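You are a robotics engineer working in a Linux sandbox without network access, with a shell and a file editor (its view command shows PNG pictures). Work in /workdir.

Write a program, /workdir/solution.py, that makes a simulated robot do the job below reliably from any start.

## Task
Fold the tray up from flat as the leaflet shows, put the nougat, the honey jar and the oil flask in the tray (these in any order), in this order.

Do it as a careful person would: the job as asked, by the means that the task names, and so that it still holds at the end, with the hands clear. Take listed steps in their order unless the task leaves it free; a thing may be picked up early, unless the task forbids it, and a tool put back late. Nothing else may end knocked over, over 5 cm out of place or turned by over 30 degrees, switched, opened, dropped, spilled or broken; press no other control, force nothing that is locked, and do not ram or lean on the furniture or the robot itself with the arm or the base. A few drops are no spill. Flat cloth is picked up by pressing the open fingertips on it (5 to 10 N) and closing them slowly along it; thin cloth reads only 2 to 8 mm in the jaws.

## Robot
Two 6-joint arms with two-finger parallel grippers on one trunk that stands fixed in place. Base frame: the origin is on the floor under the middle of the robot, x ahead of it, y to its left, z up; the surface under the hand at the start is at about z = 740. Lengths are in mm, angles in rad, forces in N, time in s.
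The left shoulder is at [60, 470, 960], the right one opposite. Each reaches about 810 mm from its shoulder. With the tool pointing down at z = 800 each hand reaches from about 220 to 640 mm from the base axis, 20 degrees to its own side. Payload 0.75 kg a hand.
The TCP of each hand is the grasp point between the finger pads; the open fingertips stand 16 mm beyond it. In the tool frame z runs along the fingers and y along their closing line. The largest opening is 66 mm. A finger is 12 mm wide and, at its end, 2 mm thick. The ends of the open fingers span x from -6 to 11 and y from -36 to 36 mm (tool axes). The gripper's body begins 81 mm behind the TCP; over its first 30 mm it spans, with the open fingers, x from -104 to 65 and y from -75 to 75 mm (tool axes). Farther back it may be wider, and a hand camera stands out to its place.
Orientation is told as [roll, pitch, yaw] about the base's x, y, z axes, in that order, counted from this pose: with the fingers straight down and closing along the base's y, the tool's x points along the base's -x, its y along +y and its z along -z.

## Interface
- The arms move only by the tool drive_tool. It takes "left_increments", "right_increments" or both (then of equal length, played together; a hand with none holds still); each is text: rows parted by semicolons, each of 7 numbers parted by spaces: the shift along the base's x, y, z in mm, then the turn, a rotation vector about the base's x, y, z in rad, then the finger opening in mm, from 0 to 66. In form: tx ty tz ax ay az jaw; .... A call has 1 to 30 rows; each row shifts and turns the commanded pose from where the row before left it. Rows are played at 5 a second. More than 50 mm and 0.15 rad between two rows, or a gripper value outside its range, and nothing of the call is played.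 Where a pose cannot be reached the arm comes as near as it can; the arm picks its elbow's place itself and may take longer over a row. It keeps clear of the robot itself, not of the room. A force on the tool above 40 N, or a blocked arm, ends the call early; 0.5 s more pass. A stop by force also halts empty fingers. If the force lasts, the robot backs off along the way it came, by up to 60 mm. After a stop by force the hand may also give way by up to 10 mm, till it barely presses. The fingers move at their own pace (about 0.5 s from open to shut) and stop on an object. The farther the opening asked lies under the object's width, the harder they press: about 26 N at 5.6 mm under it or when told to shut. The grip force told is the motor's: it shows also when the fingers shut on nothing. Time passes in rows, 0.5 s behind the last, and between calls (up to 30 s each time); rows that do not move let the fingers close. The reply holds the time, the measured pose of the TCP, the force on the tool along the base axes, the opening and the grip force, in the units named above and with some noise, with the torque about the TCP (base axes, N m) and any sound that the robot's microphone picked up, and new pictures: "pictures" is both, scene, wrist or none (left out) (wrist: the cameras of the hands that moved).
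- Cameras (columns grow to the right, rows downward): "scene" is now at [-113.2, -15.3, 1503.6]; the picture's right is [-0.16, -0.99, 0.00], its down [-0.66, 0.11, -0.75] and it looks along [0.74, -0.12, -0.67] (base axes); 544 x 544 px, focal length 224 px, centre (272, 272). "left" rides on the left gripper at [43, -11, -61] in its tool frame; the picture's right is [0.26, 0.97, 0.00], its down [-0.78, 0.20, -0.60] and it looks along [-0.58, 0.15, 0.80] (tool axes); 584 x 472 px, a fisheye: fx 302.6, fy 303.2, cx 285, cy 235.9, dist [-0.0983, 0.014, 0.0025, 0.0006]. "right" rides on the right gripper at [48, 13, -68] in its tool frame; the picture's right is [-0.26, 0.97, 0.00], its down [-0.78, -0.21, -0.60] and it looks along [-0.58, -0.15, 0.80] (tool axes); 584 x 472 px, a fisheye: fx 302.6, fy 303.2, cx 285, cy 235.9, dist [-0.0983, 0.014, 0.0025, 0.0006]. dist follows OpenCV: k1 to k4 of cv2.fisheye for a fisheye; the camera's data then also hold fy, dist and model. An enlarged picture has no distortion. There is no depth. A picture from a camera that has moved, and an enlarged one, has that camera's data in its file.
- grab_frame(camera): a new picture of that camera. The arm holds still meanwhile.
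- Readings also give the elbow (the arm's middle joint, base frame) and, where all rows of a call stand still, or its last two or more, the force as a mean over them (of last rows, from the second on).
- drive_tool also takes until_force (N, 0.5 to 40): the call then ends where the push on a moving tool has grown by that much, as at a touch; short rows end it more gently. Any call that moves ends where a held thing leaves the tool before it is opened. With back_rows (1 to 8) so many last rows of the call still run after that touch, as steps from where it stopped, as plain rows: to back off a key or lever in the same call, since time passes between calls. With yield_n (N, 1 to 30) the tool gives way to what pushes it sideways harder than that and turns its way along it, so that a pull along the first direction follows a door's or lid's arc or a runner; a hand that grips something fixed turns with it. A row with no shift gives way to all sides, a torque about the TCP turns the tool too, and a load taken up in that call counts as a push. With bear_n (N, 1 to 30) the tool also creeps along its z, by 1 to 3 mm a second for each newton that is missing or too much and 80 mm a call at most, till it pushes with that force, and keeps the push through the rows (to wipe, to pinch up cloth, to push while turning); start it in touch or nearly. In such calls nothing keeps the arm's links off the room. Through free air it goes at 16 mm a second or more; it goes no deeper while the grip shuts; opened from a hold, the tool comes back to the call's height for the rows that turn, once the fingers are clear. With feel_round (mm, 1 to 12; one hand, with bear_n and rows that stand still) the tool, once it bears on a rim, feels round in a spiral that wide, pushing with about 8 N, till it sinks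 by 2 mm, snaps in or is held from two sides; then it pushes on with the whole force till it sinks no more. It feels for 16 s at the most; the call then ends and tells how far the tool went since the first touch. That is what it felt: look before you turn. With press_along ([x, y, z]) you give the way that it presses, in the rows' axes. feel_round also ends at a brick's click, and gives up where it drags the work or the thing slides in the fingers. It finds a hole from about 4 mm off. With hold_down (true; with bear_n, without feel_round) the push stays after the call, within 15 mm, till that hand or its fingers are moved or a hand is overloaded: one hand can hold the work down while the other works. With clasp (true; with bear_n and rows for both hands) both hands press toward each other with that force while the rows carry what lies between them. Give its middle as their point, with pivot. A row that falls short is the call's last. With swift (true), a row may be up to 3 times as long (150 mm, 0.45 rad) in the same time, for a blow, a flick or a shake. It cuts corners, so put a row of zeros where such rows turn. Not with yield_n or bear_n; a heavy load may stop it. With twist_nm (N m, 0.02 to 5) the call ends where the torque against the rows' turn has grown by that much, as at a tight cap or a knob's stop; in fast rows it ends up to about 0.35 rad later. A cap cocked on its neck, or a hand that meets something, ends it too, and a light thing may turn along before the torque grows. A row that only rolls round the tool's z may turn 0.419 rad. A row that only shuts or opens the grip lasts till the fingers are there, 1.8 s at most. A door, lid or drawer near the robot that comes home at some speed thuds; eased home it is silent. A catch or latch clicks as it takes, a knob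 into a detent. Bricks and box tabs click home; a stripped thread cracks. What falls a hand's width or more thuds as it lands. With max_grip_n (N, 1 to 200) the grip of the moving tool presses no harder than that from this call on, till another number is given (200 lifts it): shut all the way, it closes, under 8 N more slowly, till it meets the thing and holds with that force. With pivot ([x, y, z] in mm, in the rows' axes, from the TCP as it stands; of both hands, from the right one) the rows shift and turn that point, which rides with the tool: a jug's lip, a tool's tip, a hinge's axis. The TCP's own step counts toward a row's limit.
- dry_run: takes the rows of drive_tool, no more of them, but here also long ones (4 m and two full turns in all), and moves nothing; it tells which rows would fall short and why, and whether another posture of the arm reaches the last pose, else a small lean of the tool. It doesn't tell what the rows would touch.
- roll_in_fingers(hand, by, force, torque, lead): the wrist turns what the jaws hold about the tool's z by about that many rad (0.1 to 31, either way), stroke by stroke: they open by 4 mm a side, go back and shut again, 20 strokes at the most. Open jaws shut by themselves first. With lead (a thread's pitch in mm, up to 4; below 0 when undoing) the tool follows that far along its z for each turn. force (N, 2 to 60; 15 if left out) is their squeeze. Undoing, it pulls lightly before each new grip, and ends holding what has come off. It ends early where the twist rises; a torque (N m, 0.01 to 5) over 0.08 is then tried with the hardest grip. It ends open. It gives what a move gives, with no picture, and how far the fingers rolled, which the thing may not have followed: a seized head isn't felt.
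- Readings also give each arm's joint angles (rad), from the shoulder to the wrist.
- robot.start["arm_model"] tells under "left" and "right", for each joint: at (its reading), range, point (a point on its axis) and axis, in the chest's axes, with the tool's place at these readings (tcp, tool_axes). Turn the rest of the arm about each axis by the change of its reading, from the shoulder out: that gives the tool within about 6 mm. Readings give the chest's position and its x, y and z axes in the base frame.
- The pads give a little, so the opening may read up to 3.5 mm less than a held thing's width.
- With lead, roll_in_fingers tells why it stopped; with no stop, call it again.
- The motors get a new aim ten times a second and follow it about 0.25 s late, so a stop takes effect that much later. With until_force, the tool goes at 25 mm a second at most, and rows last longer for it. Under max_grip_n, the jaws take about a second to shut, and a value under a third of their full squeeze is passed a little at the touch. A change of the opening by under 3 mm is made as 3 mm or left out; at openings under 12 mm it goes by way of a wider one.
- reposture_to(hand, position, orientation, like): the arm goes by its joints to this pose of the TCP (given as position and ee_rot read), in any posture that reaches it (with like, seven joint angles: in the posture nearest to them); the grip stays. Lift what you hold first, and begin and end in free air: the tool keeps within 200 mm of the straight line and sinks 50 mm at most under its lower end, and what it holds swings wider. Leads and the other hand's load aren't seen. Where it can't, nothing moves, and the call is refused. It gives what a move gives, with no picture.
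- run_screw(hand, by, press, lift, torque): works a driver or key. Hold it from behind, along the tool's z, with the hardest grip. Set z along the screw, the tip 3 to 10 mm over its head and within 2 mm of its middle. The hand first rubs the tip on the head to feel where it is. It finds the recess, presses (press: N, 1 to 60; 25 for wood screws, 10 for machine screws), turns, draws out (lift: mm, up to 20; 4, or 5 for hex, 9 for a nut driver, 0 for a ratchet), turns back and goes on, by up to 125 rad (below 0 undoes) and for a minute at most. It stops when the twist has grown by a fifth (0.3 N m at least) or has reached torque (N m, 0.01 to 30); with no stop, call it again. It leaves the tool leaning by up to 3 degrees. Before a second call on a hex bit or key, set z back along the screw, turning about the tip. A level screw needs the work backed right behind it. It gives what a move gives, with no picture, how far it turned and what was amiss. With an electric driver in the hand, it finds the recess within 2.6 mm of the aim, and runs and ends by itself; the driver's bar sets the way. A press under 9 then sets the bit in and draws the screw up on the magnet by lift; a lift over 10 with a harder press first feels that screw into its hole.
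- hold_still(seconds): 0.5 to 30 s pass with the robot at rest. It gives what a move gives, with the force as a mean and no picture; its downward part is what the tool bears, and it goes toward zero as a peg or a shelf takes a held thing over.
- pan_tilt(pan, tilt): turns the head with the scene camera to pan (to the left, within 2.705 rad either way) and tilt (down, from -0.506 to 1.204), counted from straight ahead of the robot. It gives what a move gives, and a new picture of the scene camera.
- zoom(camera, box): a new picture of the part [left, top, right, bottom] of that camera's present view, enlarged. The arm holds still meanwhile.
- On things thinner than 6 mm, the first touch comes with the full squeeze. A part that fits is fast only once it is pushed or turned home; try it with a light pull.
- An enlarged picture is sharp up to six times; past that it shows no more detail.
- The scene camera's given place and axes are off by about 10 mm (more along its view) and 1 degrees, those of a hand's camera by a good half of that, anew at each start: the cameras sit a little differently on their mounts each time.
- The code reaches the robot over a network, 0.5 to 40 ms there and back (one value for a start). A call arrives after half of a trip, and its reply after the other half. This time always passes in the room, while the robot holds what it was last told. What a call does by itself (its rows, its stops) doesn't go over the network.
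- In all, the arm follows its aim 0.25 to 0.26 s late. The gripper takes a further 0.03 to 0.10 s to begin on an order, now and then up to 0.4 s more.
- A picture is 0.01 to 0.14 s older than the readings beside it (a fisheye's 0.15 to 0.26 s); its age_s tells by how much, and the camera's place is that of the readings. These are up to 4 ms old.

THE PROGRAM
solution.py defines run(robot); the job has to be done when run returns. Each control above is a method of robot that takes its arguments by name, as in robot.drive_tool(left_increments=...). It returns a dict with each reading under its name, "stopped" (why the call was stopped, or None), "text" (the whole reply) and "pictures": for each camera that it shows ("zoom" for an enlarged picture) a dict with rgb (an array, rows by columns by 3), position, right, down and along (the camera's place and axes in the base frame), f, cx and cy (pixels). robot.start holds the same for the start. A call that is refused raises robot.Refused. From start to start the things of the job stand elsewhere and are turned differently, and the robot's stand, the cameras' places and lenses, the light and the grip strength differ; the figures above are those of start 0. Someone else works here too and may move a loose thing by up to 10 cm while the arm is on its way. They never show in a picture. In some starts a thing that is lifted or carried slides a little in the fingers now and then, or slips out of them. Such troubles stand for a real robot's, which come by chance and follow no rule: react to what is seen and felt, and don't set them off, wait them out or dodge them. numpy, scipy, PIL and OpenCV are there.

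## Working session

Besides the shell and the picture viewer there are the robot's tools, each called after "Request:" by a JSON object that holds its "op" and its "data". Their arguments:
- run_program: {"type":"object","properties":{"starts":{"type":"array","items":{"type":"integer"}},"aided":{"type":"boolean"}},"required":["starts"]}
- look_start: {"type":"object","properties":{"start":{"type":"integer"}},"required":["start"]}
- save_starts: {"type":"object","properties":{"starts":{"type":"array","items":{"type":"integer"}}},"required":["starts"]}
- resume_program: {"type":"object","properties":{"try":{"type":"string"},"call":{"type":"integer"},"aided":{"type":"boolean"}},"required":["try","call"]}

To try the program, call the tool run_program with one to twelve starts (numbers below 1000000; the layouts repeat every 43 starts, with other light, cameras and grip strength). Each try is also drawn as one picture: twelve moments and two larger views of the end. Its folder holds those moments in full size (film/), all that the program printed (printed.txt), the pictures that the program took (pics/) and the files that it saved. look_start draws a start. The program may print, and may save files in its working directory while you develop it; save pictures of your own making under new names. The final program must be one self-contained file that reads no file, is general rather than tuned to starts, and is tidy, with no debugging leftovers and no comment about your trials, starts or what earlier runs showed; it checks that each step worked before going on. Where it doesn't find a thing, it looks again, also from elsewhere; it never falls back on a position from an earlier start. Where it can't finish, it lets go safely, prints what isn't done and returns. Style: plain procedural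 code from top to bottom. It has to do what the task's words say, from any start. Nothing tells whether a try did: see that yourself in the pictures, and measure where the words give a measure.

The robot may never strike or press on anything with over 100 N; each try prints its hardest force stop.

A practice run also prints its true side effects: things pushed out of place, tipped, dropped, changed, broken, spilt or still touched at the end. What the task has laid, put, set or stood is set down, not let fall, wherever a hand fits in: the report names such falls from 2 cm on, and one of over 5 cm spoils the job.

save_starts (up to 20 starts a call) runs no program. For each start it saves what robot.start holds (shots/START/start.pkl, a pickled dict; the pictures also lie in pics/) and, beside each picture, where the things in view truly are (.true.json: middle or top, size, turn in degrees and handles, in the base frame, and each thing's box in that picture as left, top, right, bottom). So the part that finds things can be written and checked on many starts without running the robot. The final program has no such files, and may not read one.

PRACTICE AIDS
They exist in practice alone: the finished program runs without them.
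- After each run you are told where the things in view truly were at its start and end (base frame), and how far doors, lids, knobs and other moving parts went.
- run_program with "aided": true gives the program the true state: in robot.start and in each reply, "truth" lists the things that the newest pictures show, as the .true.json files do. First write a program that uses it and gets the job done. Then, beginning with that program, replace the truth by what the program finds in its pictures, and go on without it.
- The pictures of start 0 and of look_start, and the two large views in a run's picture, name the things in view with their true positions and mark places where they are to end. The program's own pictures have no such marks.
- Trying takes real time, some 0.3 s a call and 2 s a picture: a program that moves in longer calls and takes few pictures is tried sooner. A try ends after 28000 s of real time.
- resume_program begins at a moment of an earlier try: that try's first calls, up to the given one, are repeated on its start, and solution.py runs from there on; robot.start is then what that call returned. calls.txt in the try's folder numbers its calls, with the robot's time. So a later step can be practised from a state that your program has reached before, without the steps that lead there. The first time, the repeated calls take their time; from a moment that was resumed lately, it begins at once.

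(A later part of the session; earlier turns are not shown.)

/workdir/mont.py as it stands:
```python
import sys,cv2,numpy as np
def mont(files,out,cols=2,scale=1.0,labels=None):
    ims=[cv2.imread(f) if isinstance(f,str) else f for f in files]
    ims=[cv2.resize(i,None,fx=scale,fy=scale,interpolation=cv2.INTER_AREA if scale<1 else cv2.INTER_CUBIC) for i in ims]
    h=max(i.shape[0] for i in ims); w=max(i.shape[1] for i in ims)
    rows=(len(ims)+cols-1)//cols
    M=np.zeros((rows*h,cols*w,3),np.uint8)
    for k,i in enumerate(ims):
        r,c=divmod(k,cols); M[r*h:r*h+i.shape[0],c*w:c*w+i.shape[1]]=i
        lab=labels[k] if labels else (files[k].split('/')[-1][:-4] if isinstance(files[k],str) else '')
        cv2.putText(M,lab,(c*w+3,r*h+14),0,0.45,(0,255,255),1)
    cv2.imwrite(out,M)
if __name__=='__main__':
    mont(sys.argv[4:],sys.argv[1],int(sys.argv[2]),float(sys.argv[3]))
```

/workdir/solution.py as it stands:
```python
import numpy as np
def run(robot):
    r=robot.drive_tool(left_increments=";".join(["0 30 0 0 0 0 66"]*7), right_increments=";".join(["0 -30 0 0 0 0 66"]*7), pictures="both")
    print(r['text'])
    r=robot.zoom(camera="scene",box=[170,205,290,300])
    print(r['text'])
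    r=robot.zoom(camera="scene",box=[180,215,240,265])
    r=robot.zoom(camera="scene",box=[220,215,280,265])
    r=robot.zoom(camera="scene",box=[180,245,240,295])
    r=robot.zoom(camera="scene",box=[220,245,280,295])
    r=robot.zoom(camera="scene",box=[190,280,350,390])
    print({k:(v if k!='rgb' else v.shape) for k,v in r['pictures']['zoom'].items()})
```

View /workdir/tmp/m.png

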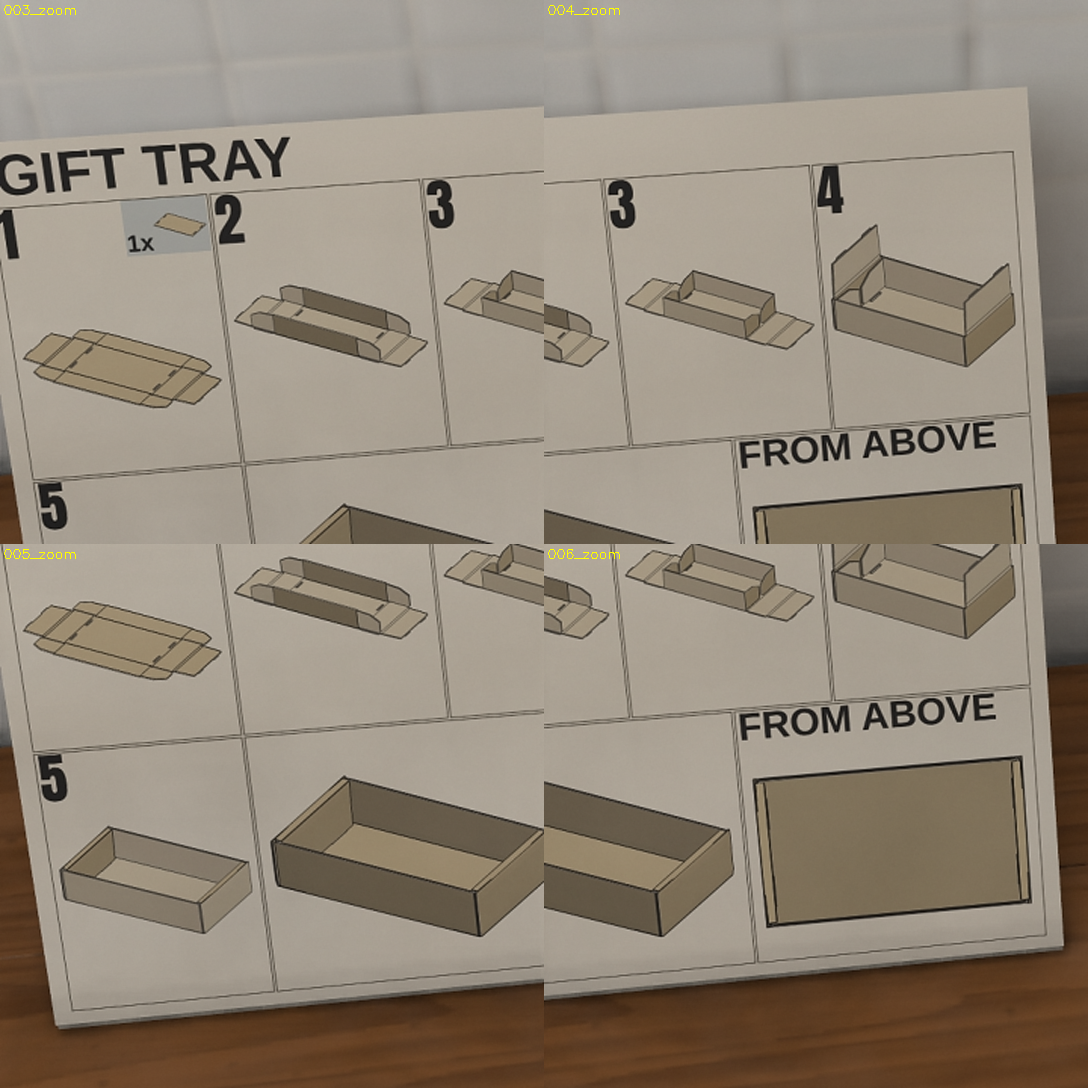

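```bash
cd /workdir; python3 - <<'E'
import pickle,cv2,numpy as np
from mont import mont
ims=[];labs=[]
for s in range(16):
    d=pickle.load(open(f'shots/{s}/start.pkl','rb'))
    ims.append(np.ascontiguousarray(d['pictures']['scene']['rgb'][150:450,60:484,::-1]));labs.append(str(s))
mont(ims,'tmp/m.png',4,1.0,labs)
for s in range(32):
    d=pickle.load(open(f'shots/{s}/start.pkl','rb'))
    print(s,d['left_position'],d['right_position'],d['head pan, tilt'],d['pictures']['scene']['position'],d['pictures']['scene']['f'],d['chest position'],d['arm_model']['left']['point'][1],d['pictures']['left']['f'])
E
```

```text
0 [330.1, 124.5, 1023.3] [263.3, -118.6, 1074.9] [-0.162, 0.73] [-113.2  -15.3 1503.6] 223.6 [-0.3, -0.1, 960.0] [60.0, 470.0, 0.0] 302.6
1 [318.3, 152.4, 1026.0] [385.4, -156.1, 954.6] [-0.052, 0.902] [-122.5   -4.4 1488. ] 217.9 [-0.1, 0.0, 959.9] [60.0, 470.0, 0.0] 302.6
2 [347.1, 57.4, 979.8] [351.8, -225.5, 1054.9] [-0.079, 0.846] [-118.9   -6.9 1492.9] 210.0 [-0.0, -0.0, 959.9] [60.0, 470.0, 0.0] 302.6
3 [327.7, 131.2, 1018.2] [364.8, -202.5, 1009.8] [-0.049, 0.923] [-123.7   -4.  1486.3] 254.0 [-0.2, -0.1, 959.9] [60.0, 470.0, 0.0] 302.6
4 [377.4, 177.5, 995.2] [307.0, -174.3, 1065.2] [-0.054, 0.969] [-127.    -4.3 1482.6] 256.3 [-0.2, -0.1, 959.8] [60.0, 470.0, 0.0] 302.6
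5 [334.0, 115.6, 1047.3] [358.3, -214.0, 1058.2] [-0.093, 1.044] [-132.8   -6.9 1476.8] 231.6 [-0.2, -0.1, 960.0] [60.0, 470.0, 0.0] 302.6
6 [320.3, 149.0, 1037.6] [388.3, -151.2, 979.0] [0.168, 0.846] [-119.8   14.7 1492.9] 210.9 [-0.1, -0.1, 959.9] [60.0, 470.0, 0.0] 302.6
7 [345.5, 69.6, 1032.4] [349.3, -228.7, 1052.9] [-0.021, 1.07] [-134.5   -1.5 1474.8] 257.5 [-0.1, 0.0, 960.2] [60.0, 470.0, 0.0] 302.6
8 [368.3, 196.6, 1034.5] [323.8, -139.8, 1010.8] [0.072, 0.819] [-117.2    6.5 1495.3] 222.7 [0.2, -0.0, 960.2] [60.0, 470.0, 0.0] 302.6
9 [341.1, 88.2, 976.2] [370.6, -191.9, 1016.6] [0.0, 0.965] [-126.6    0.  1482.9] 219.5 [0.0, 0.0, 960.1] [60.0, 470.0, 0.0] 302.6
10 [393.0, 284.9, 1080.3] [284.1, -48.6, 1069.4] [0.103, 0.941] [-125.3    8.4 1484.9] 228.8 [-0.0, -0.0, 959.9] [60.0, 470.0, 0.0] 302.6
11 [268.6, 107.0, 1072.8] [395.8, -128.0, 954.0] [-0.026, 0.922] [-123.6   -2.1 1486.3] 226.1 [-0.2, 0.1, 960.0] [60.0, 470.0, 0.0] 302.6
12 [384.6, 161.2, 977.6] [333.7, -111.9, 980.6] [-0.098, 1.051] [-133.4   -7.2 1476.2] 255.7 [0.1, 0.1, 960.1] [60.0, 470.0, 0.0] 302.6
13 [369.6, 192.6, 999.3] [326.5, -132.2, 991.9] [0.04, 0.845] [-118.7    3.5 1493. ] 280.4 [0.2, -0.0, 960.0] [60.0, 470.0, 0.0] 302.6
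14 [303.2, 181.3, 1069.2] [276.8, -80.0, 1048.5] [0.024, 0.897] [-121.9    2.  1488.4] 217.4 [-0.0, 0.1, 960.0] [60.0, 470.0, 0.0] 302.6
15 [376.2, 180.4, 976.8] [277.2, -78.6, 1060.0] [-0.059, 1.014] [-130.4   -4.5 1479. ] 215.9 [-0.1, -0.2, 960.0] [60.0, 470.0, 0.0] 302.6
16 [353.5, 312.4, 1005.3] [286.0, -39.2, 1072.7] [0.288, 0.949] [-128.8   23.1 1484.2] 224.3 [-0.1, 0.1, 960.0] [60.0, 470.0, 0.0] 302.6
17 [326.3, 133.8, 984.8] [328.5, -128.7, 1015.7] [-0.023, 0.843] [-118.4   -2.  1493.2] 280.4 [0.2, -0.0, 960.2] [60.0, 470.0, 0.0] 302.6
18 [284.2, 49.6, 1080.0] [316.4, -156.9, 1062.8] [-0.054, 1.014] [-130.3   -4.1 1479.1] 239.9 [0.2, -0.0, 960.0] [60.0, 470.0, 0.0] 302.6
19 [323.4, 141.7, 993.8] [278.5, -76.1, 1056.3] [0.108, 0.873] [-120.8    9.4 1490.6] 206.4 [-0.0, -0.1, 960.1] [60.0, 470.0, 0.0] 302.6
20 [373.2, 249.5, 1053.4] [274.5, -88.5, 1074.7] [-0.063, 0.81] [-116.6   -5.6 1496.1] 235.3 [0.1, 0.0, 959.9] [60.0, 470.0, 0.0] 302.6
21 [329.0, 128.2, 1012.6] [337.1, -103.1, 1042.1] [-0.03, 1.091] [-136.4   -2.1 1473.4] 239.0 [0.0, 0.1, 960.1] [60.0, 470.0, 0.0] 302.6
22 [317.2, 155.6, 1028.9] [267.6, -107.2, 1074.2] [-0.075, 0.766] [-114.1   -6.9 1500.2] 214.7 [-0.1, -0.0, 959.9] [60.0, 470.0, 0.0] 302.6
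23 [343.2, 238.9, 1021.9] [281.8, -56.0, 954.3] [0.257, 1.065] [-136.6   18.5 1475.1] 267.8 [0.1, -0.1, 959.9] [60.0, 470.0, 0.0] 302.6
24 [356.5, 269.7, 1052.8] [351.5, -16.0, 952.4] [0.096, 1.018] [-130.9    7.4 1478.7] 209.2 [-0.1, 0.0, 959.9] [60.0, 470.0, 0.0] 302.6
25 [267.6, 107.0, 1062.1] [328.7, -127.0, 994.9] [-0.084, 1.016] [-130.6   -6.5 1478.8] 257.6 [0.0, -0.0, 960.1] [60.0, 470.0, 0.0] 302.6
26 [402.4, 396.6, 1019.0] [352.2, -1.1, 952.5] [0.251, 0.752] [-116.1   23.3 1501.4] 243.3 [0.1, 0.0, 960.0] [60.0, 470.0, 0.0] 302.6
27 [332.5, 118.3, 1031.6] [371.2, -188.6, 982.0] [-0.271, 0.958] [-129.1  -21.6 1483.4] 244.8 [-0.1, -0.1, 959.9] [60.0, 470.0, 0.0] 302.6
28 [361.8, 208.2, 1001.9] [344.3, -73.6, 1001.0] [0.009, 0.916] [-1.2320e+02  8.0000e-01  1.4868e+03] 220.8 [-0.0, 0.2, 960.0] [60.0, 470.0, 0.0] 302.6
29 [363.9, 204.9, 1017.4] [277.2, -79.2, 1055.8] [-0.002, 0.773] [-1.1430e+02 -1.0000e-01  1.4996e+03] 223.1 [0.1, -0.0, 960.1] [60.0, 470.0, 0.0] 302.6
30 [364.6, 204.0, 1030.5] [395.3, -470.8, 1026.6] [-0.093, 1.0] [-129.5   -7.2 1480.1] 272.8 [0.1, 0.1, 960.1] [60.0, 470.0, 0.0] 302.6
31 [385.0, 159.9, 954.6] [336.0, -106.1, 984.0] [0.014, 0.763] [-1.1370e+02  1.2000e+00  1.5004e+03] 275.9 [-0.2, -0.1, 960.0] [60.0, 470.0, 0.0] 302.6
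```

View /workdir/tmp/m.png

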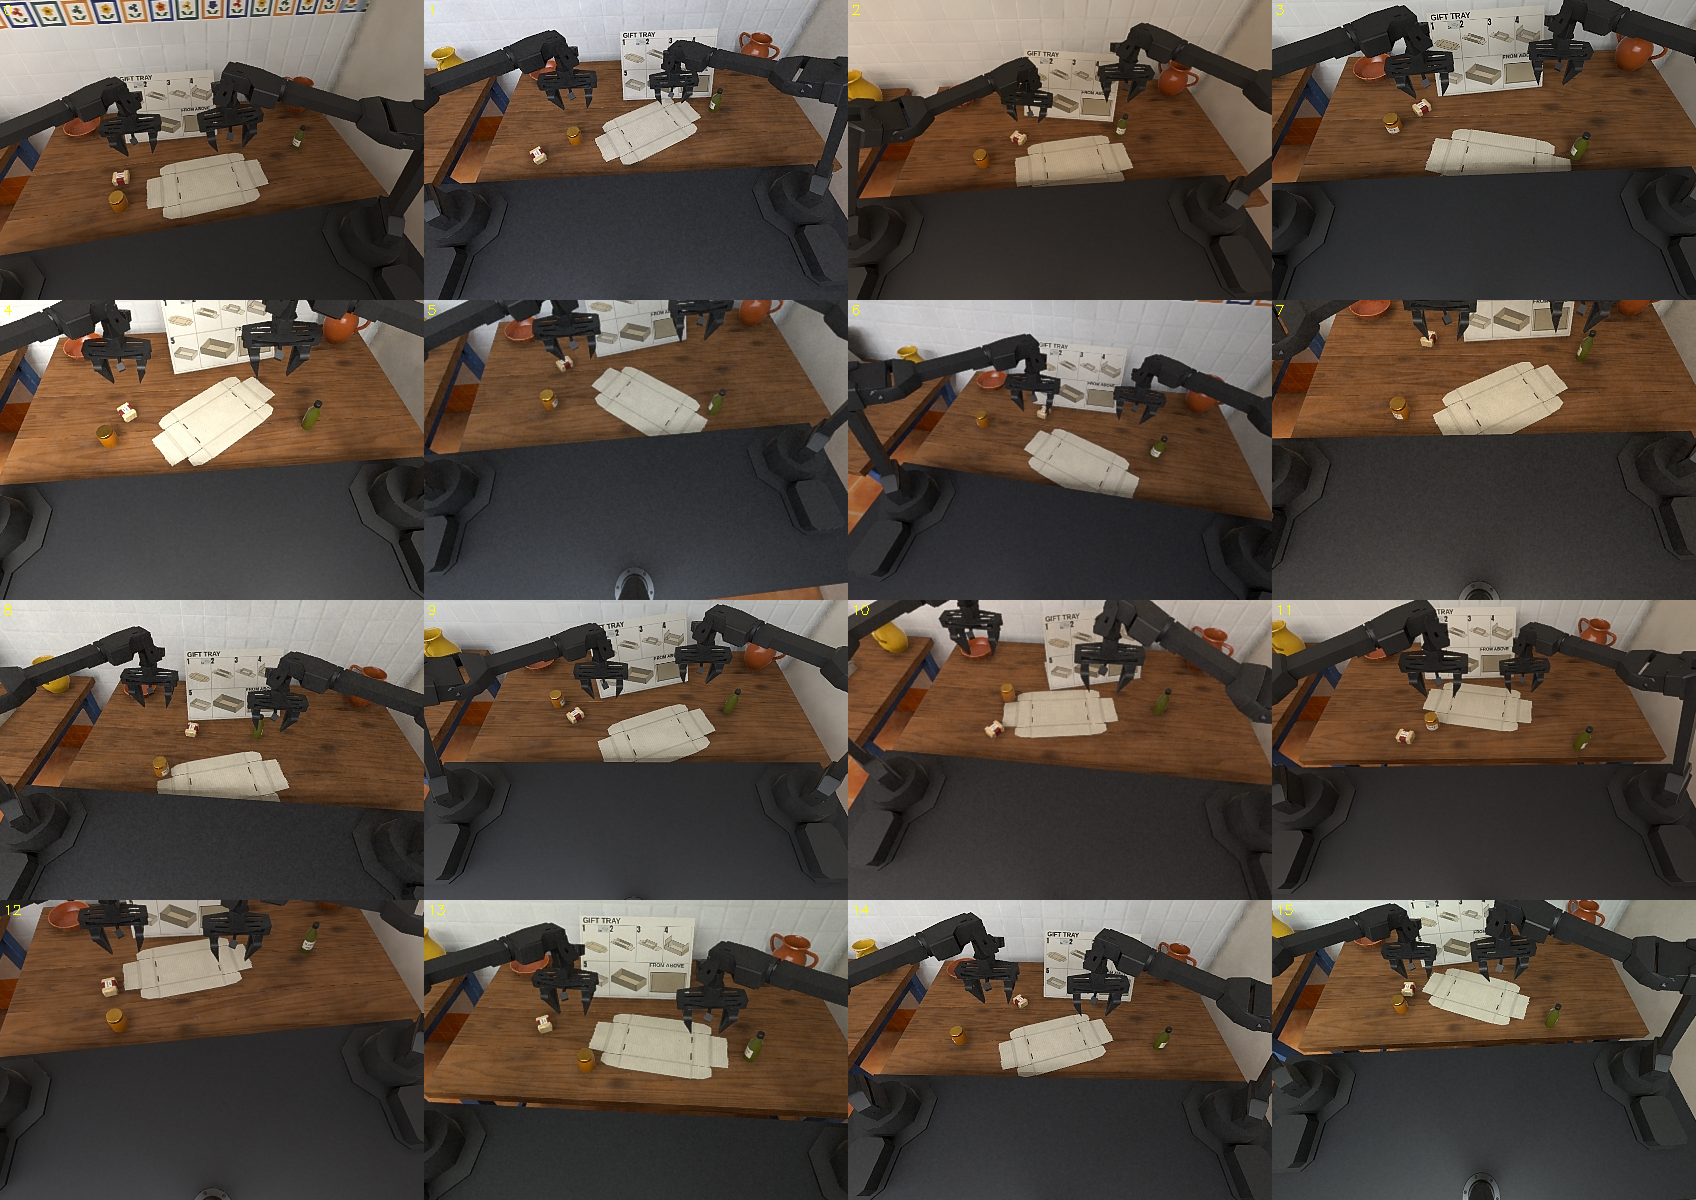

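```bash
cd /workdir; cat > lib0.py <<'E'
import numpy as np, cv2, pickle, json, time
from scipy.spatial.transform import Rotation as Rot
np.set_printoptions(precision=2,suppress=True,linewidth=200)
R0=np.diag([-1.,1,-1])
def rpy2R(r): return Rot.from_euler('xyz',r).as_matrix()@R0
def R2rpy(R): return Rot.from_matrix(R@R0.T).as_euler('xyz')
def rv(v): return Rot.from_rotvec(v).as_matrix()
def logR(R): return Rot.from_matrix(R).as_rotvec()
def fmt(rows): return ";".join(" ".join(f"{x:.4f}" for x in r) for r in rows)
def meas(r,h): return np.array(r[h+'_position'],float),rpy2R(r[h+'_ee_rot'])
E
cat > exp.py <<'E'
def run(robot):
    r=robot.start
    cmd={h:list(meas(r,h)) for h in('left','right')}
    def go(h,p,R,jaw=66,step=40,**k):
        p=np.array(p,float); d=p-cmd[h][0]; w=logR(R@cmd[h][1].T)
        n=int(max(1,np.ceil(np.linalg.norm(d)/step),np.ceil(np.linalg.norm(w)/0.12)))
        r=robot.drive_tool(**{h+'_increments':fmt([[*(d/n),*(w/n),jaw]]*n)},**k)
        cmd[h]=[p,R]
        pm,Rm=meas(r,h)
        print(h,'cmd',p,'err',pm-p,np.degrees(logR(Rm@R.T)),'F',r[h+'_wrist_force'],r['stopped'],r['t'])
        return r
    def zoomat(p,size):
        c=robot.start['pictures']['scene']; d=np.array(p)-c['position']
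        u=c['cx']+c['f']*d@c['right']/(d@c['along']); v=c['cy']+c['f']*d@c['down']/(d@c['along'])
        return robot.zoom(camera='scene',box=[int(u-size/2),int(v-size/2),int(u+size/2),int(v+size/2)])
    go('left',[330,330,1024],R0)
    r=go('right',[376,-76,900],R0,pictures='wrist')
    print(r['text'])
    print(r['truth'])
    r=go('right',[376,-76,850],R0,pictures='wrist')
    r=go('right',[376,-76,800],R0,pictures='wrist')
    for i in range(3):
        r=go('right',[376,-76,800],R0)
    r=go('right',[376,-76,1000],R0)
    zoomat([376,-76,1060],90)
    r=go('right',[376,-76,1000],R0,jaw=0)
    r=go('right',[376,-76,1000],R0,jaw=0,pictures='wrist')
    zoomat([376,-76,1060],90)
    r=go('right',[376,-76,1000],rv([0,0,1.57])@R0,jaw=0)
    zoomat([376,-76,1060],90)
    print(r['text'])
E
cat lib0.py exp.py > solution.py
```

```text
(no output)
```

Request:
{"op": "run_program", "data": {"starts": [0], "aided": true}}

```text
start 0: the program ran to its end; ended at 14 s after 14 calls; force stops 0; side effects: none; picture: runs/004_start0/film.png
truly, at the start (base frame, mm): tray middle [376.0, -76.0, 741.0], turned 94.0 degrees; nougat middle [436.0, 253.0, 756.0], turned -86.0 degrees; tray inside top [372.0, -76.0, 743.0], turned 94.0 degrees; honey jar middle [325.0, 243.0, 772.0], turned 64.0 degrees; oil flask middle [496.0, -496.0, 803.0], turned -166.0 degrees; tray right inner wall middle [361.0, 128.0, 741.0], turned to 0.0 degrees (shut 90.0, open 0.0); tray right wall top middle [363.0, 98.0, 741.0], turned to 0.0 degrees (shut 90.0, open 0.0); tray right outer wall middle [365.0, 69.0, 741.0], turned to 0.0 degrees (shut 90.0, open 0.0); tray right back ear middle [274.0, 62.0, 741.0], turned to 0.0 degrees (shut 90.0, open 0.0);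 tray right front ear middle [457.0, 75.0, 741.0], turned to 0.0 degrees (shut 90.0, open 0.0); tray back wall middle [283.0, -83.0, 741.0], turned to 0.0 degrees (shut 90.0, open 0.0); tray left back ear middle [294.0, -227.0, 741.0], turned to 0.0 degrees (shut 90.0, open 0.0); tray left outer wall middle [386.0, -221.0, 741.0], turned to 0.0 degrees (shut 90.0, open 0.0); tray front wall middle [468.0, -69.0, 741.0], turned to 0.0 degrees (shut 90.0, open 0.0); tray left wall top middle [388.0, -250.0, 741.0], turned to 0.0 degrees (shut 90.0, open 0.0); tray left inner wall middle [390.0, -280.0, 741.0], turned to 0.0 degrees (shut 90.0, open 0.0)
truly, at the end (base frame, mm): tray middle [376.0, -76.0, 741.0], turned 94.0 degrees; nougat middle [436.0, 253.0, 756.0], turned -86.0 degrees; tray inside top [372.0, -76.0, 743.0], turned 94.0 degrees; honey jar middle [325.0, 243.0, 772.0], turned 64.0 degrees; oil flask middle [496.0, -496.0, 803.0], turned -166.0 degrees; tray front wall middle [468.0, -69.0, 741.0], turned to 0.0 degrees (shut 90.0, open 0.0); tray back wall middle [283.0, -83.0, 741.0], turned to 0.0 degrees (shut 90.0, open 0.0); tray left outer wall middle [386.0, -221.0, 741.0], turned to 0.0 degrees (shut 90.0, open 0.0); tray right outer wall middle [365.0, 69.0, 741.0], turned to 0.0 degrees (shut 90.0, open 0.0); tray left front ear middle [477.0, -214.0, 741.0], turned to 0.0 degrees (shut 90.0, open 0.0); tray left back ear middle [294.0, -227.0, 741.0], turned to 0.0 degrees (shut 90.0, open 0.0); tray left wall top middle [388.0, -250.0, 741.0], turned to 0.0 degrees (shut 90.0, open 0.0); tray right front ear middle [457.0, 75.0, 741.0], turned to 0.0 degrees (shut 90.0, open 0.0); tray right back ear middle [274.0, 62.0, 741.0], turned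 to 0.0 degrees (shut 90.0, open 0.0); tray right wall top middle [363.0, 98.0, 741.0], turned to 0.0 degrees (shut 90.0, open 0.0); tray left inner wall middle [390.0, -280.0, 741.0], turned to 0.0 degrees (shut 90.0, open 0.0)
truly, parts that move: tray right inner wall turns from 90 (shut) to 0 (open) degrees: 0 at the start, 0 to 0 on the way, 0 at the end; tray right wall top turns from 90 (shut) to 0 (open) degrees: 0 at the start, 0 to 0 on the way, 0 at the end; tray right outer wall turns from 90 (shut) to 0 (open) degrees: 0 at the start, 0 to 0 on the way, 0 at the end; tray right back ear turns from 90 (shut) to 0 (open) degrees: 0 at the start, 0 to 0 on the way, 0 at the end; tray right front ear turns from 90 (shut) to 0 (open) degrees: 0 at the start, 0 to 0 on the way, 0 at the end; tray back wall turns from 90 (shut) to 0 (open) degrees: 0 at the start, 0 to 0 on the way, 0 at the end; tray left back ear turns from 90 (shut) to 0 (open) degrees: 0 at the start, 0 to 0 on the way, 0 at the end; tray left outer wall turns from 90 (shut) to 0 (open) degrees: 0 at the start, 0 to 0 on the way, 0 at the end
 {'name': 'tray right back ear', 'centre': [274.0, 62.0, 741.0], 'handles': [[276.0, 87.0, 741.0]], 'moves': 'turns', 'axis': [1.0, 0.07, 0.0], 'pivot': [274.0, 32.0, 741.0], 'now': 0.0, 'shut_open': [90.0, 0.0]}, {'name': 'tray right front ear', 'centre': [457.0, 75.0, 741.0], 'handles': [[451.0, 99.0, 741.0]], 'moves': 'turns', 'axis': [1.0, 0.07, 0.0], 'pivot': [461.0, 45.0, 741.0], 'now': 0.0, 'shut_open': [90.0, 0.0]}, {'name': 'tray right wall top', 'centre': [363.0, 98.0, 741.0], 'moves': 'turns', 'axis': [1.0, 0.07, 0.0], 'pivot': [363.0, 95.0, 741.0], 'now': 0.0, 'shut_open': [90.0, 0.0]}, {'name': 'tray left inner wall', 'centre': [390.0, -280.0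, 741.0], 'handles': [[391.0, -298.0, 741.0]], 'moves': 'turns', 'axis': [-1.0, -0.07, 0.0], 'pivot': [388.0, -254.0, 741.0], 'now': 0.0, 'shut_open': [90.0, 0.0]}]
right cmd [376. -76. 850.] err [-0.7 -1.1  5.2] [ 0.17 -0.11 -0.17] F [0.4, 0.4, 2.2] None 4.4
right cmd [376. -76. 800.] err [-1.3 -1.5  4.4] [ 0.29 -0.17 -0.17] F [0.5, 1.2, 1.7] None 5.4
right cmd [376. -76. 800.] err [-1.4 -1.8  2.6] [ 0.4  -0.29 -0.23] F [0.5, 2.6, 1.6] None 6.2
right cmd [376. -76. 800.] err [-1.5 -1.9  2.4] [ 0.4  -0.29 -0.23] F [1.3, 2.1, 1.4] None 6.9
right cmd [376. -76. 800.] err [-1.6 -2.   2.2] [ 0.4  -0.29 -0.23] F [1.0, 1.1, 1.7] None 7.6
right cmd [ 376.  -76. 1000.] err [ -0.9  -2.6 -14.4] [-1.03  0.8  -0.28] F [0.9, -1.3, -1.4] None 9.1
right cmd [ 376.  -76. 1000.] err [-1.3 -2.3 -9.4] [-0.86  0.69 -0.17] F [-2.2, -1.9, -3.0] None 10.3
right cmd [ 376.  -76. 1000.] err [-1.2 -2.2 -9.2] [-0.86  0.69 -0.17] F [-1.8, -2.8, -2.5] None 11.0
right cmd [ 376.  -76. 1000.] err [-1.2 -1.1  0.2] [-0.28  1.61 -0.23] F [-6.3, -8.1, -3.3] None 14.4
t: 14.4
left_position: [331.4, 329.8, 1026.4]
left_ee_rot: [-0.002, 0.007, 0.0]
left_wrist_force: [3.2, -1.7, 0.4]
left_ft_torque: [0.09, 0.08, 0.01]
left_width: 66.0
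left_gripper_force: 0.2
left_joint angles: [0.475, -0.166, 0.0, 1.869, 0.003, 1.443, 0.473]
left_elbow: [67.9, 466.2, 1265.8]
right_position: [374.8, -77.1, 1000.2]
right_ee_rot: [0.028, 0.005, 1.566]
right_wrist_force: [-6.3, -8.1, -3.3]
right_ft_torque: [0.1, -0.07, -0.03]
right_width: 0.0
right_gripper_force: 20.9
right_joint angles: [0.888, 0.552, 0.0, 0.967, 0.019, 1.644, -0.677]
right_elbow: [190.9, -309.2, 1184.1]
right joints allow a turn about the tool's z of: [3.665, -2.269]
chest position: [-0.3, -0.1, 960.0]
chest axes: [[1.0, 0.0, 0.0], [0.0, 1.0, 0.0], [0.0, 0.0, 1.0]]
head pan, tilt: [-0.162, 0.73]
```

```bash
cd /workdir; ls runs/004_start0/pics/*.png; grep -v "^\[{" runs/004_start0/printed.txt | head -5 | cut -c1-300; python3 mont.py tmp/m.png 3 1 $(ls runs/004_start0/pics/*.png | tail -n +4 | grep -v 002_)
```

```text
runs/004_start0/pics/000_left.png
runs/004_start0/pics/000_right.png
runs/004_start0/pics/000_scene.png
runs/004_start0/pics/002_right.png
runs/004_start0/pics/003_right.png
runs/004_start0/pics/004_right.png
runs/004_start0/pics/010_zoom.png
runs/004_start0/pics/012_right.png
runs/004_start0/pics/014_zoom.png
runs/004_start0/pics/016_zoom.png
left cmd [ 330.  330. 1024.] err [ 2.9 -1.2  2.5] [-0.    0.29  0.11] F [4.7, -2.5, 2.4] None 1.7
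right cmd [376. -76. 900.] err [-3.1 -4.7 -0.5] [-0.51  0.4  -0.28] F [-4.7, -5.6, 0.2] None 3.5
t: 3.5
left_position: [332.2, 329.4, 1026.9]
left_ee_rot: [0.0, 0.007, 0.0]
```

View /workdir/tmp/m.png

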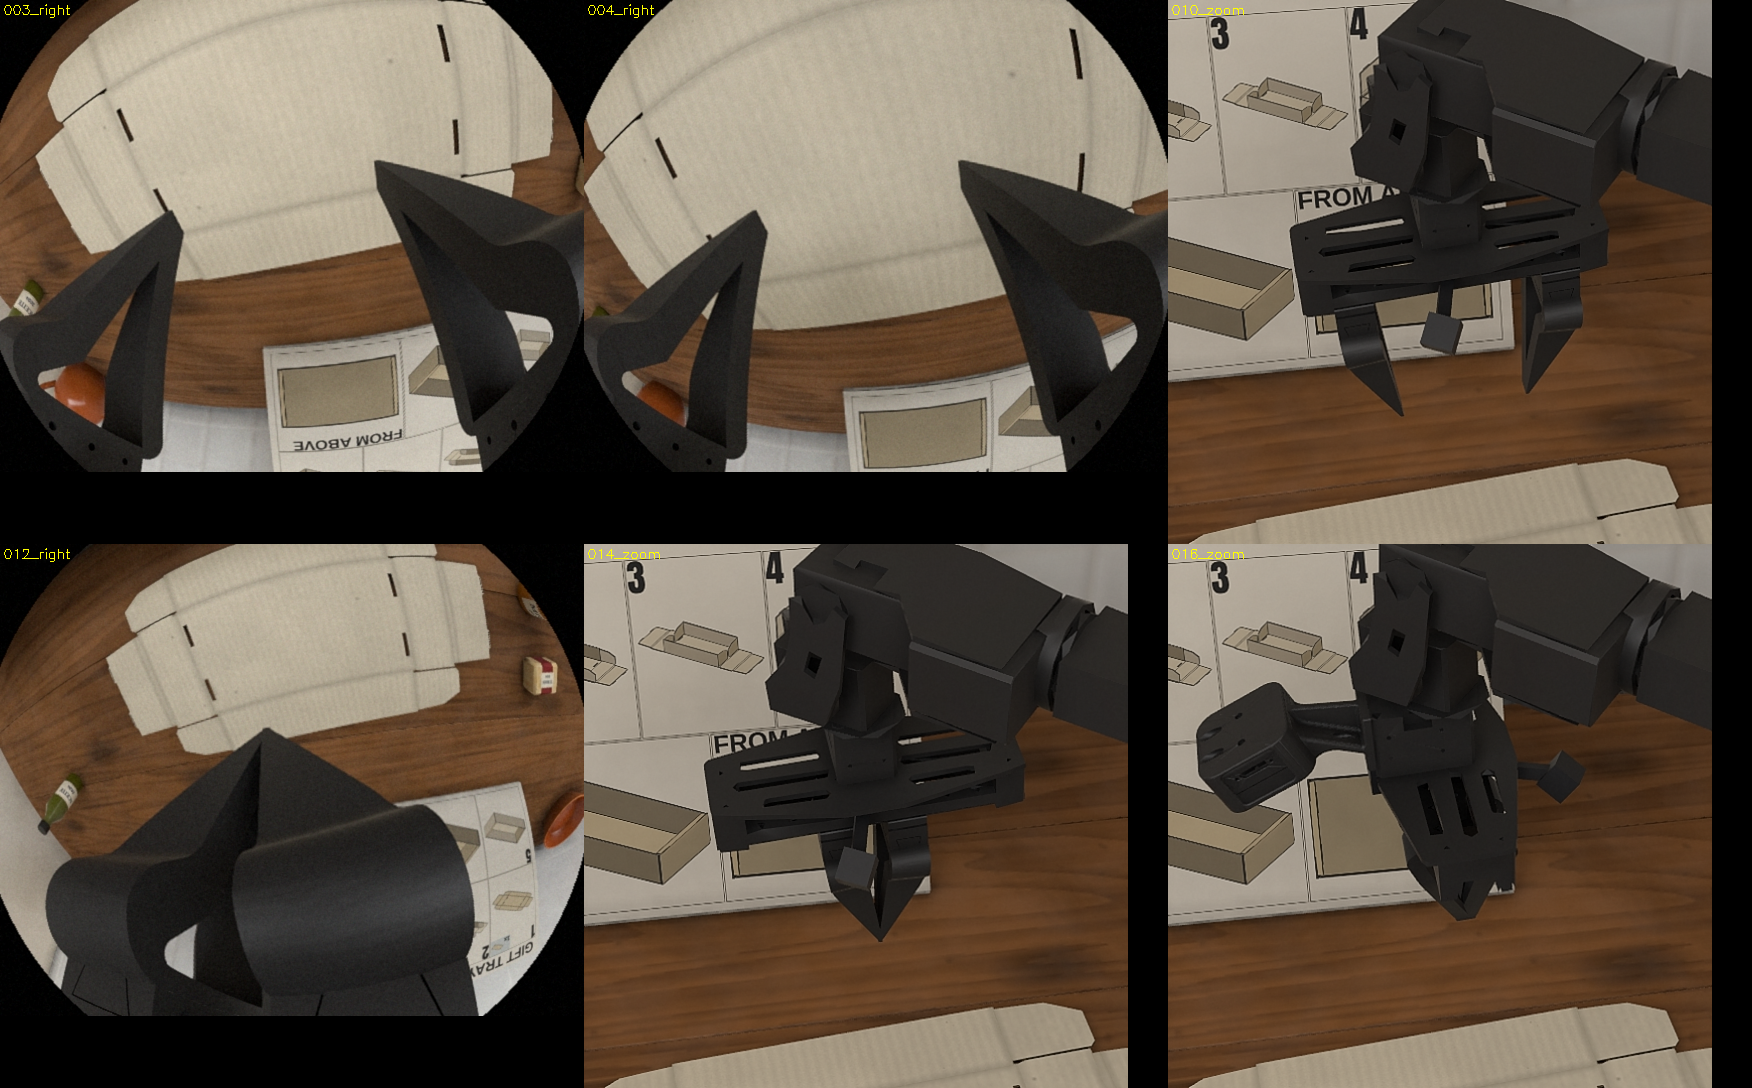

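```bash
cd /workdir; python3 - <<'E'
import json,numpy as np,cv2
# geometry from truth across starts (averaging out rounding)
acc={}
for s in range(32):
    T={}
    for c in ['scene','left','right']:
        for t in json.load(open(f'shots/{s}/pics/000_{c}.true.json'))['things']: T[t['name']]=t
    try:
        a=np.array(T['tray right inner wall']['pivot'][:2]);b=np.array(T['tray left inner wall']['pivot'][:2])
    except KeyError: continue
    u=(a-b)/np.linalg.norm(a-b); v=np.array([-u[1],u[0]]); c=(a+b)/2
    for n,t in T.items():
        if not n.startswith('tray'): continue
        for k in ['centre','pivot','top']:
            if k in t: acc.setdefault((n,k),[]).append([(np.array(t[k][:2])-c)@u,(np.array(t[k][:2])-c)@v,t[k][2]])
        if 'handles' in t: acc.setdefault((n,'h'),[]).append([(np.array(t['handles'][0][:2])-c)@u,(np.array(t['handles'][0][:2])-c)@v,t['handles'][0][2]])
for k in sorted(acc): print(k,np.round(np.mean(acc[k],0),1),np.round(np.std(acc[k],0),1))
c=json.load(open('runs/003_start0/pics/007_zoom.json')); im=cv2.imread('runs/003_start0/pics/007_zoom.png')
S=3.0; yaw=np.radians(94.2)
U,V=np.meshgrid(np.arange(-260,260,1/S),np.arange(150,-150,-1/S))
P=np.stack([376+U*np.cos(yaw)-V*np.sin(yaw),-76+U*np.sin(yaw)+V*np.cos(yaw),743+0*U],-1)-c['position']
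x=c['cx']+c['f']*(P@c['right'])/(P@c['along']);y=c['cy']+c['f']*(P@c['down'])/(P@c['along'])
o=cv2.remap(im,x.astype('f4'),y.astype('f4'),cv2.INTER_CUBIC)
cv2.imwrite('tmp/m.png',o)
E
```

```text
('tray', 'centre') [ 1.00e-01 -0.00e+00  7.41e+02] [0.3 0.3 0. ]
('tray back wall', 'centre') [-1.00e-01  9.31e+01  7.41e+02] [0.4 0.3 0. ]
('tray back wall', 'pivot') [-1.00e-01  6.64e+01  7.41e+02] [0.3 0.4 0. ]
('tray front wall', 'centre') [ -0.  -93.1 741. ] [0.4 0.3 0. ]
('tray front wall', 'pivot') [ -0.  -66.6 741. ] [0.3 0.3 0. ]
('tray inside', 'top') [ -0.   4. 743.] [0.4 0.4 0. ]
('tray left back ear', 'centre') [-144.4   91.7  741. ] [0.4 0.3 0. ]
('tray left back ear', 'h') [-169.3   87.8  741. ] [0.4 0.4 0. ]
('tray left back ear', 'pivot') [-114.9   93.9  741. ] [0.3 0.3 0. ]
('tray left front ear', 'centre') [-144.4  -91.8  741. ] [0.4 0.3 0. ]
('tray left front ear', 'h') [-169.4  -87.6  741. ] [0.4 0.3 0. ]
('tray left front ear', 'pivot') [-114.9  -93.6  741. ] [0.3 0.4 0. ]
('tray left inner wall', 'centre') [-204.2    0.   741. ] [0.3 0.4 0. ]
('tray left inner wall', 'h') [-2.223e+02  2.000e-01  7.410e+02] [0.4 0.4 0. ]
('tray left inner wall', 'pivot') [-178.1    0.   741. ] [0.2 0.  0. ]
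('tray left outer wall', 'centre') [-1.45e+02  1.00e-01  7.41e+02] [0.4 0.3 0. ]
('tray left outer wall', 'pivot') [-1.183e+02  2.000e-01  7.410e+02] [0.3 0.4 0. ]
('tray left wall top', 'centre') [-174.9   -0.   741. ] [0.3 0.4 0. ]
('tray left wall top', 'pivot') [-171.3   -0.   741. ] [0.4 0.3 0. ]
('tray right back ear', 'centre') [144.4  91.8 741. ] [0.5 0.3 0. ]
('tray right back ear', 'h') [169.4  87.9 741. ] [0.4 0.4 0. ]
('tray right back ear', 'pivot') [114.9  93.7 741. ] [0.4 0.4 0. ]
('tray right front ear', 'centre') [144.5 -91.8 741. ] [0.3 0.3 0. ]
('tray right front ear', 'h') [169.5 -87.8 741. ] [0.3 0.3 0. ]
('tray right front ear', 'pivot') [114.8 -93.7 741. ] [0.3 0.4 0. ]
('tray right inner wall', 'centre') [204.3   0.  741. ] [0.3 0.4 0. ]
('tray right inner wall', 'h') [ 2.224e+02 -1.000e-01  7.410e+02] [0.3 0.4 0. ]
('tray right inner wall', 'pivot') [178.1  -0.  741. ] [0.2 0.  0. ]
('tray right outer wall', 'centre') [145.1   0.  741. ] [0.3 0.3 0. ]
('tray right outer wall', 'pivot') [ 1.182e+02 -1.000e-01  7.410e+02] [0.3 0.4 0. ]
('tray right wall top', 'centre') [1.749e+02 1.000e-01 7.410e+02] [0.3 0.4 0. ]
('tray right wall top', 'pivot') [ 1.714e+02 -1.000e-01  7.410e+02] [0.3 0.4 0. ]
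```

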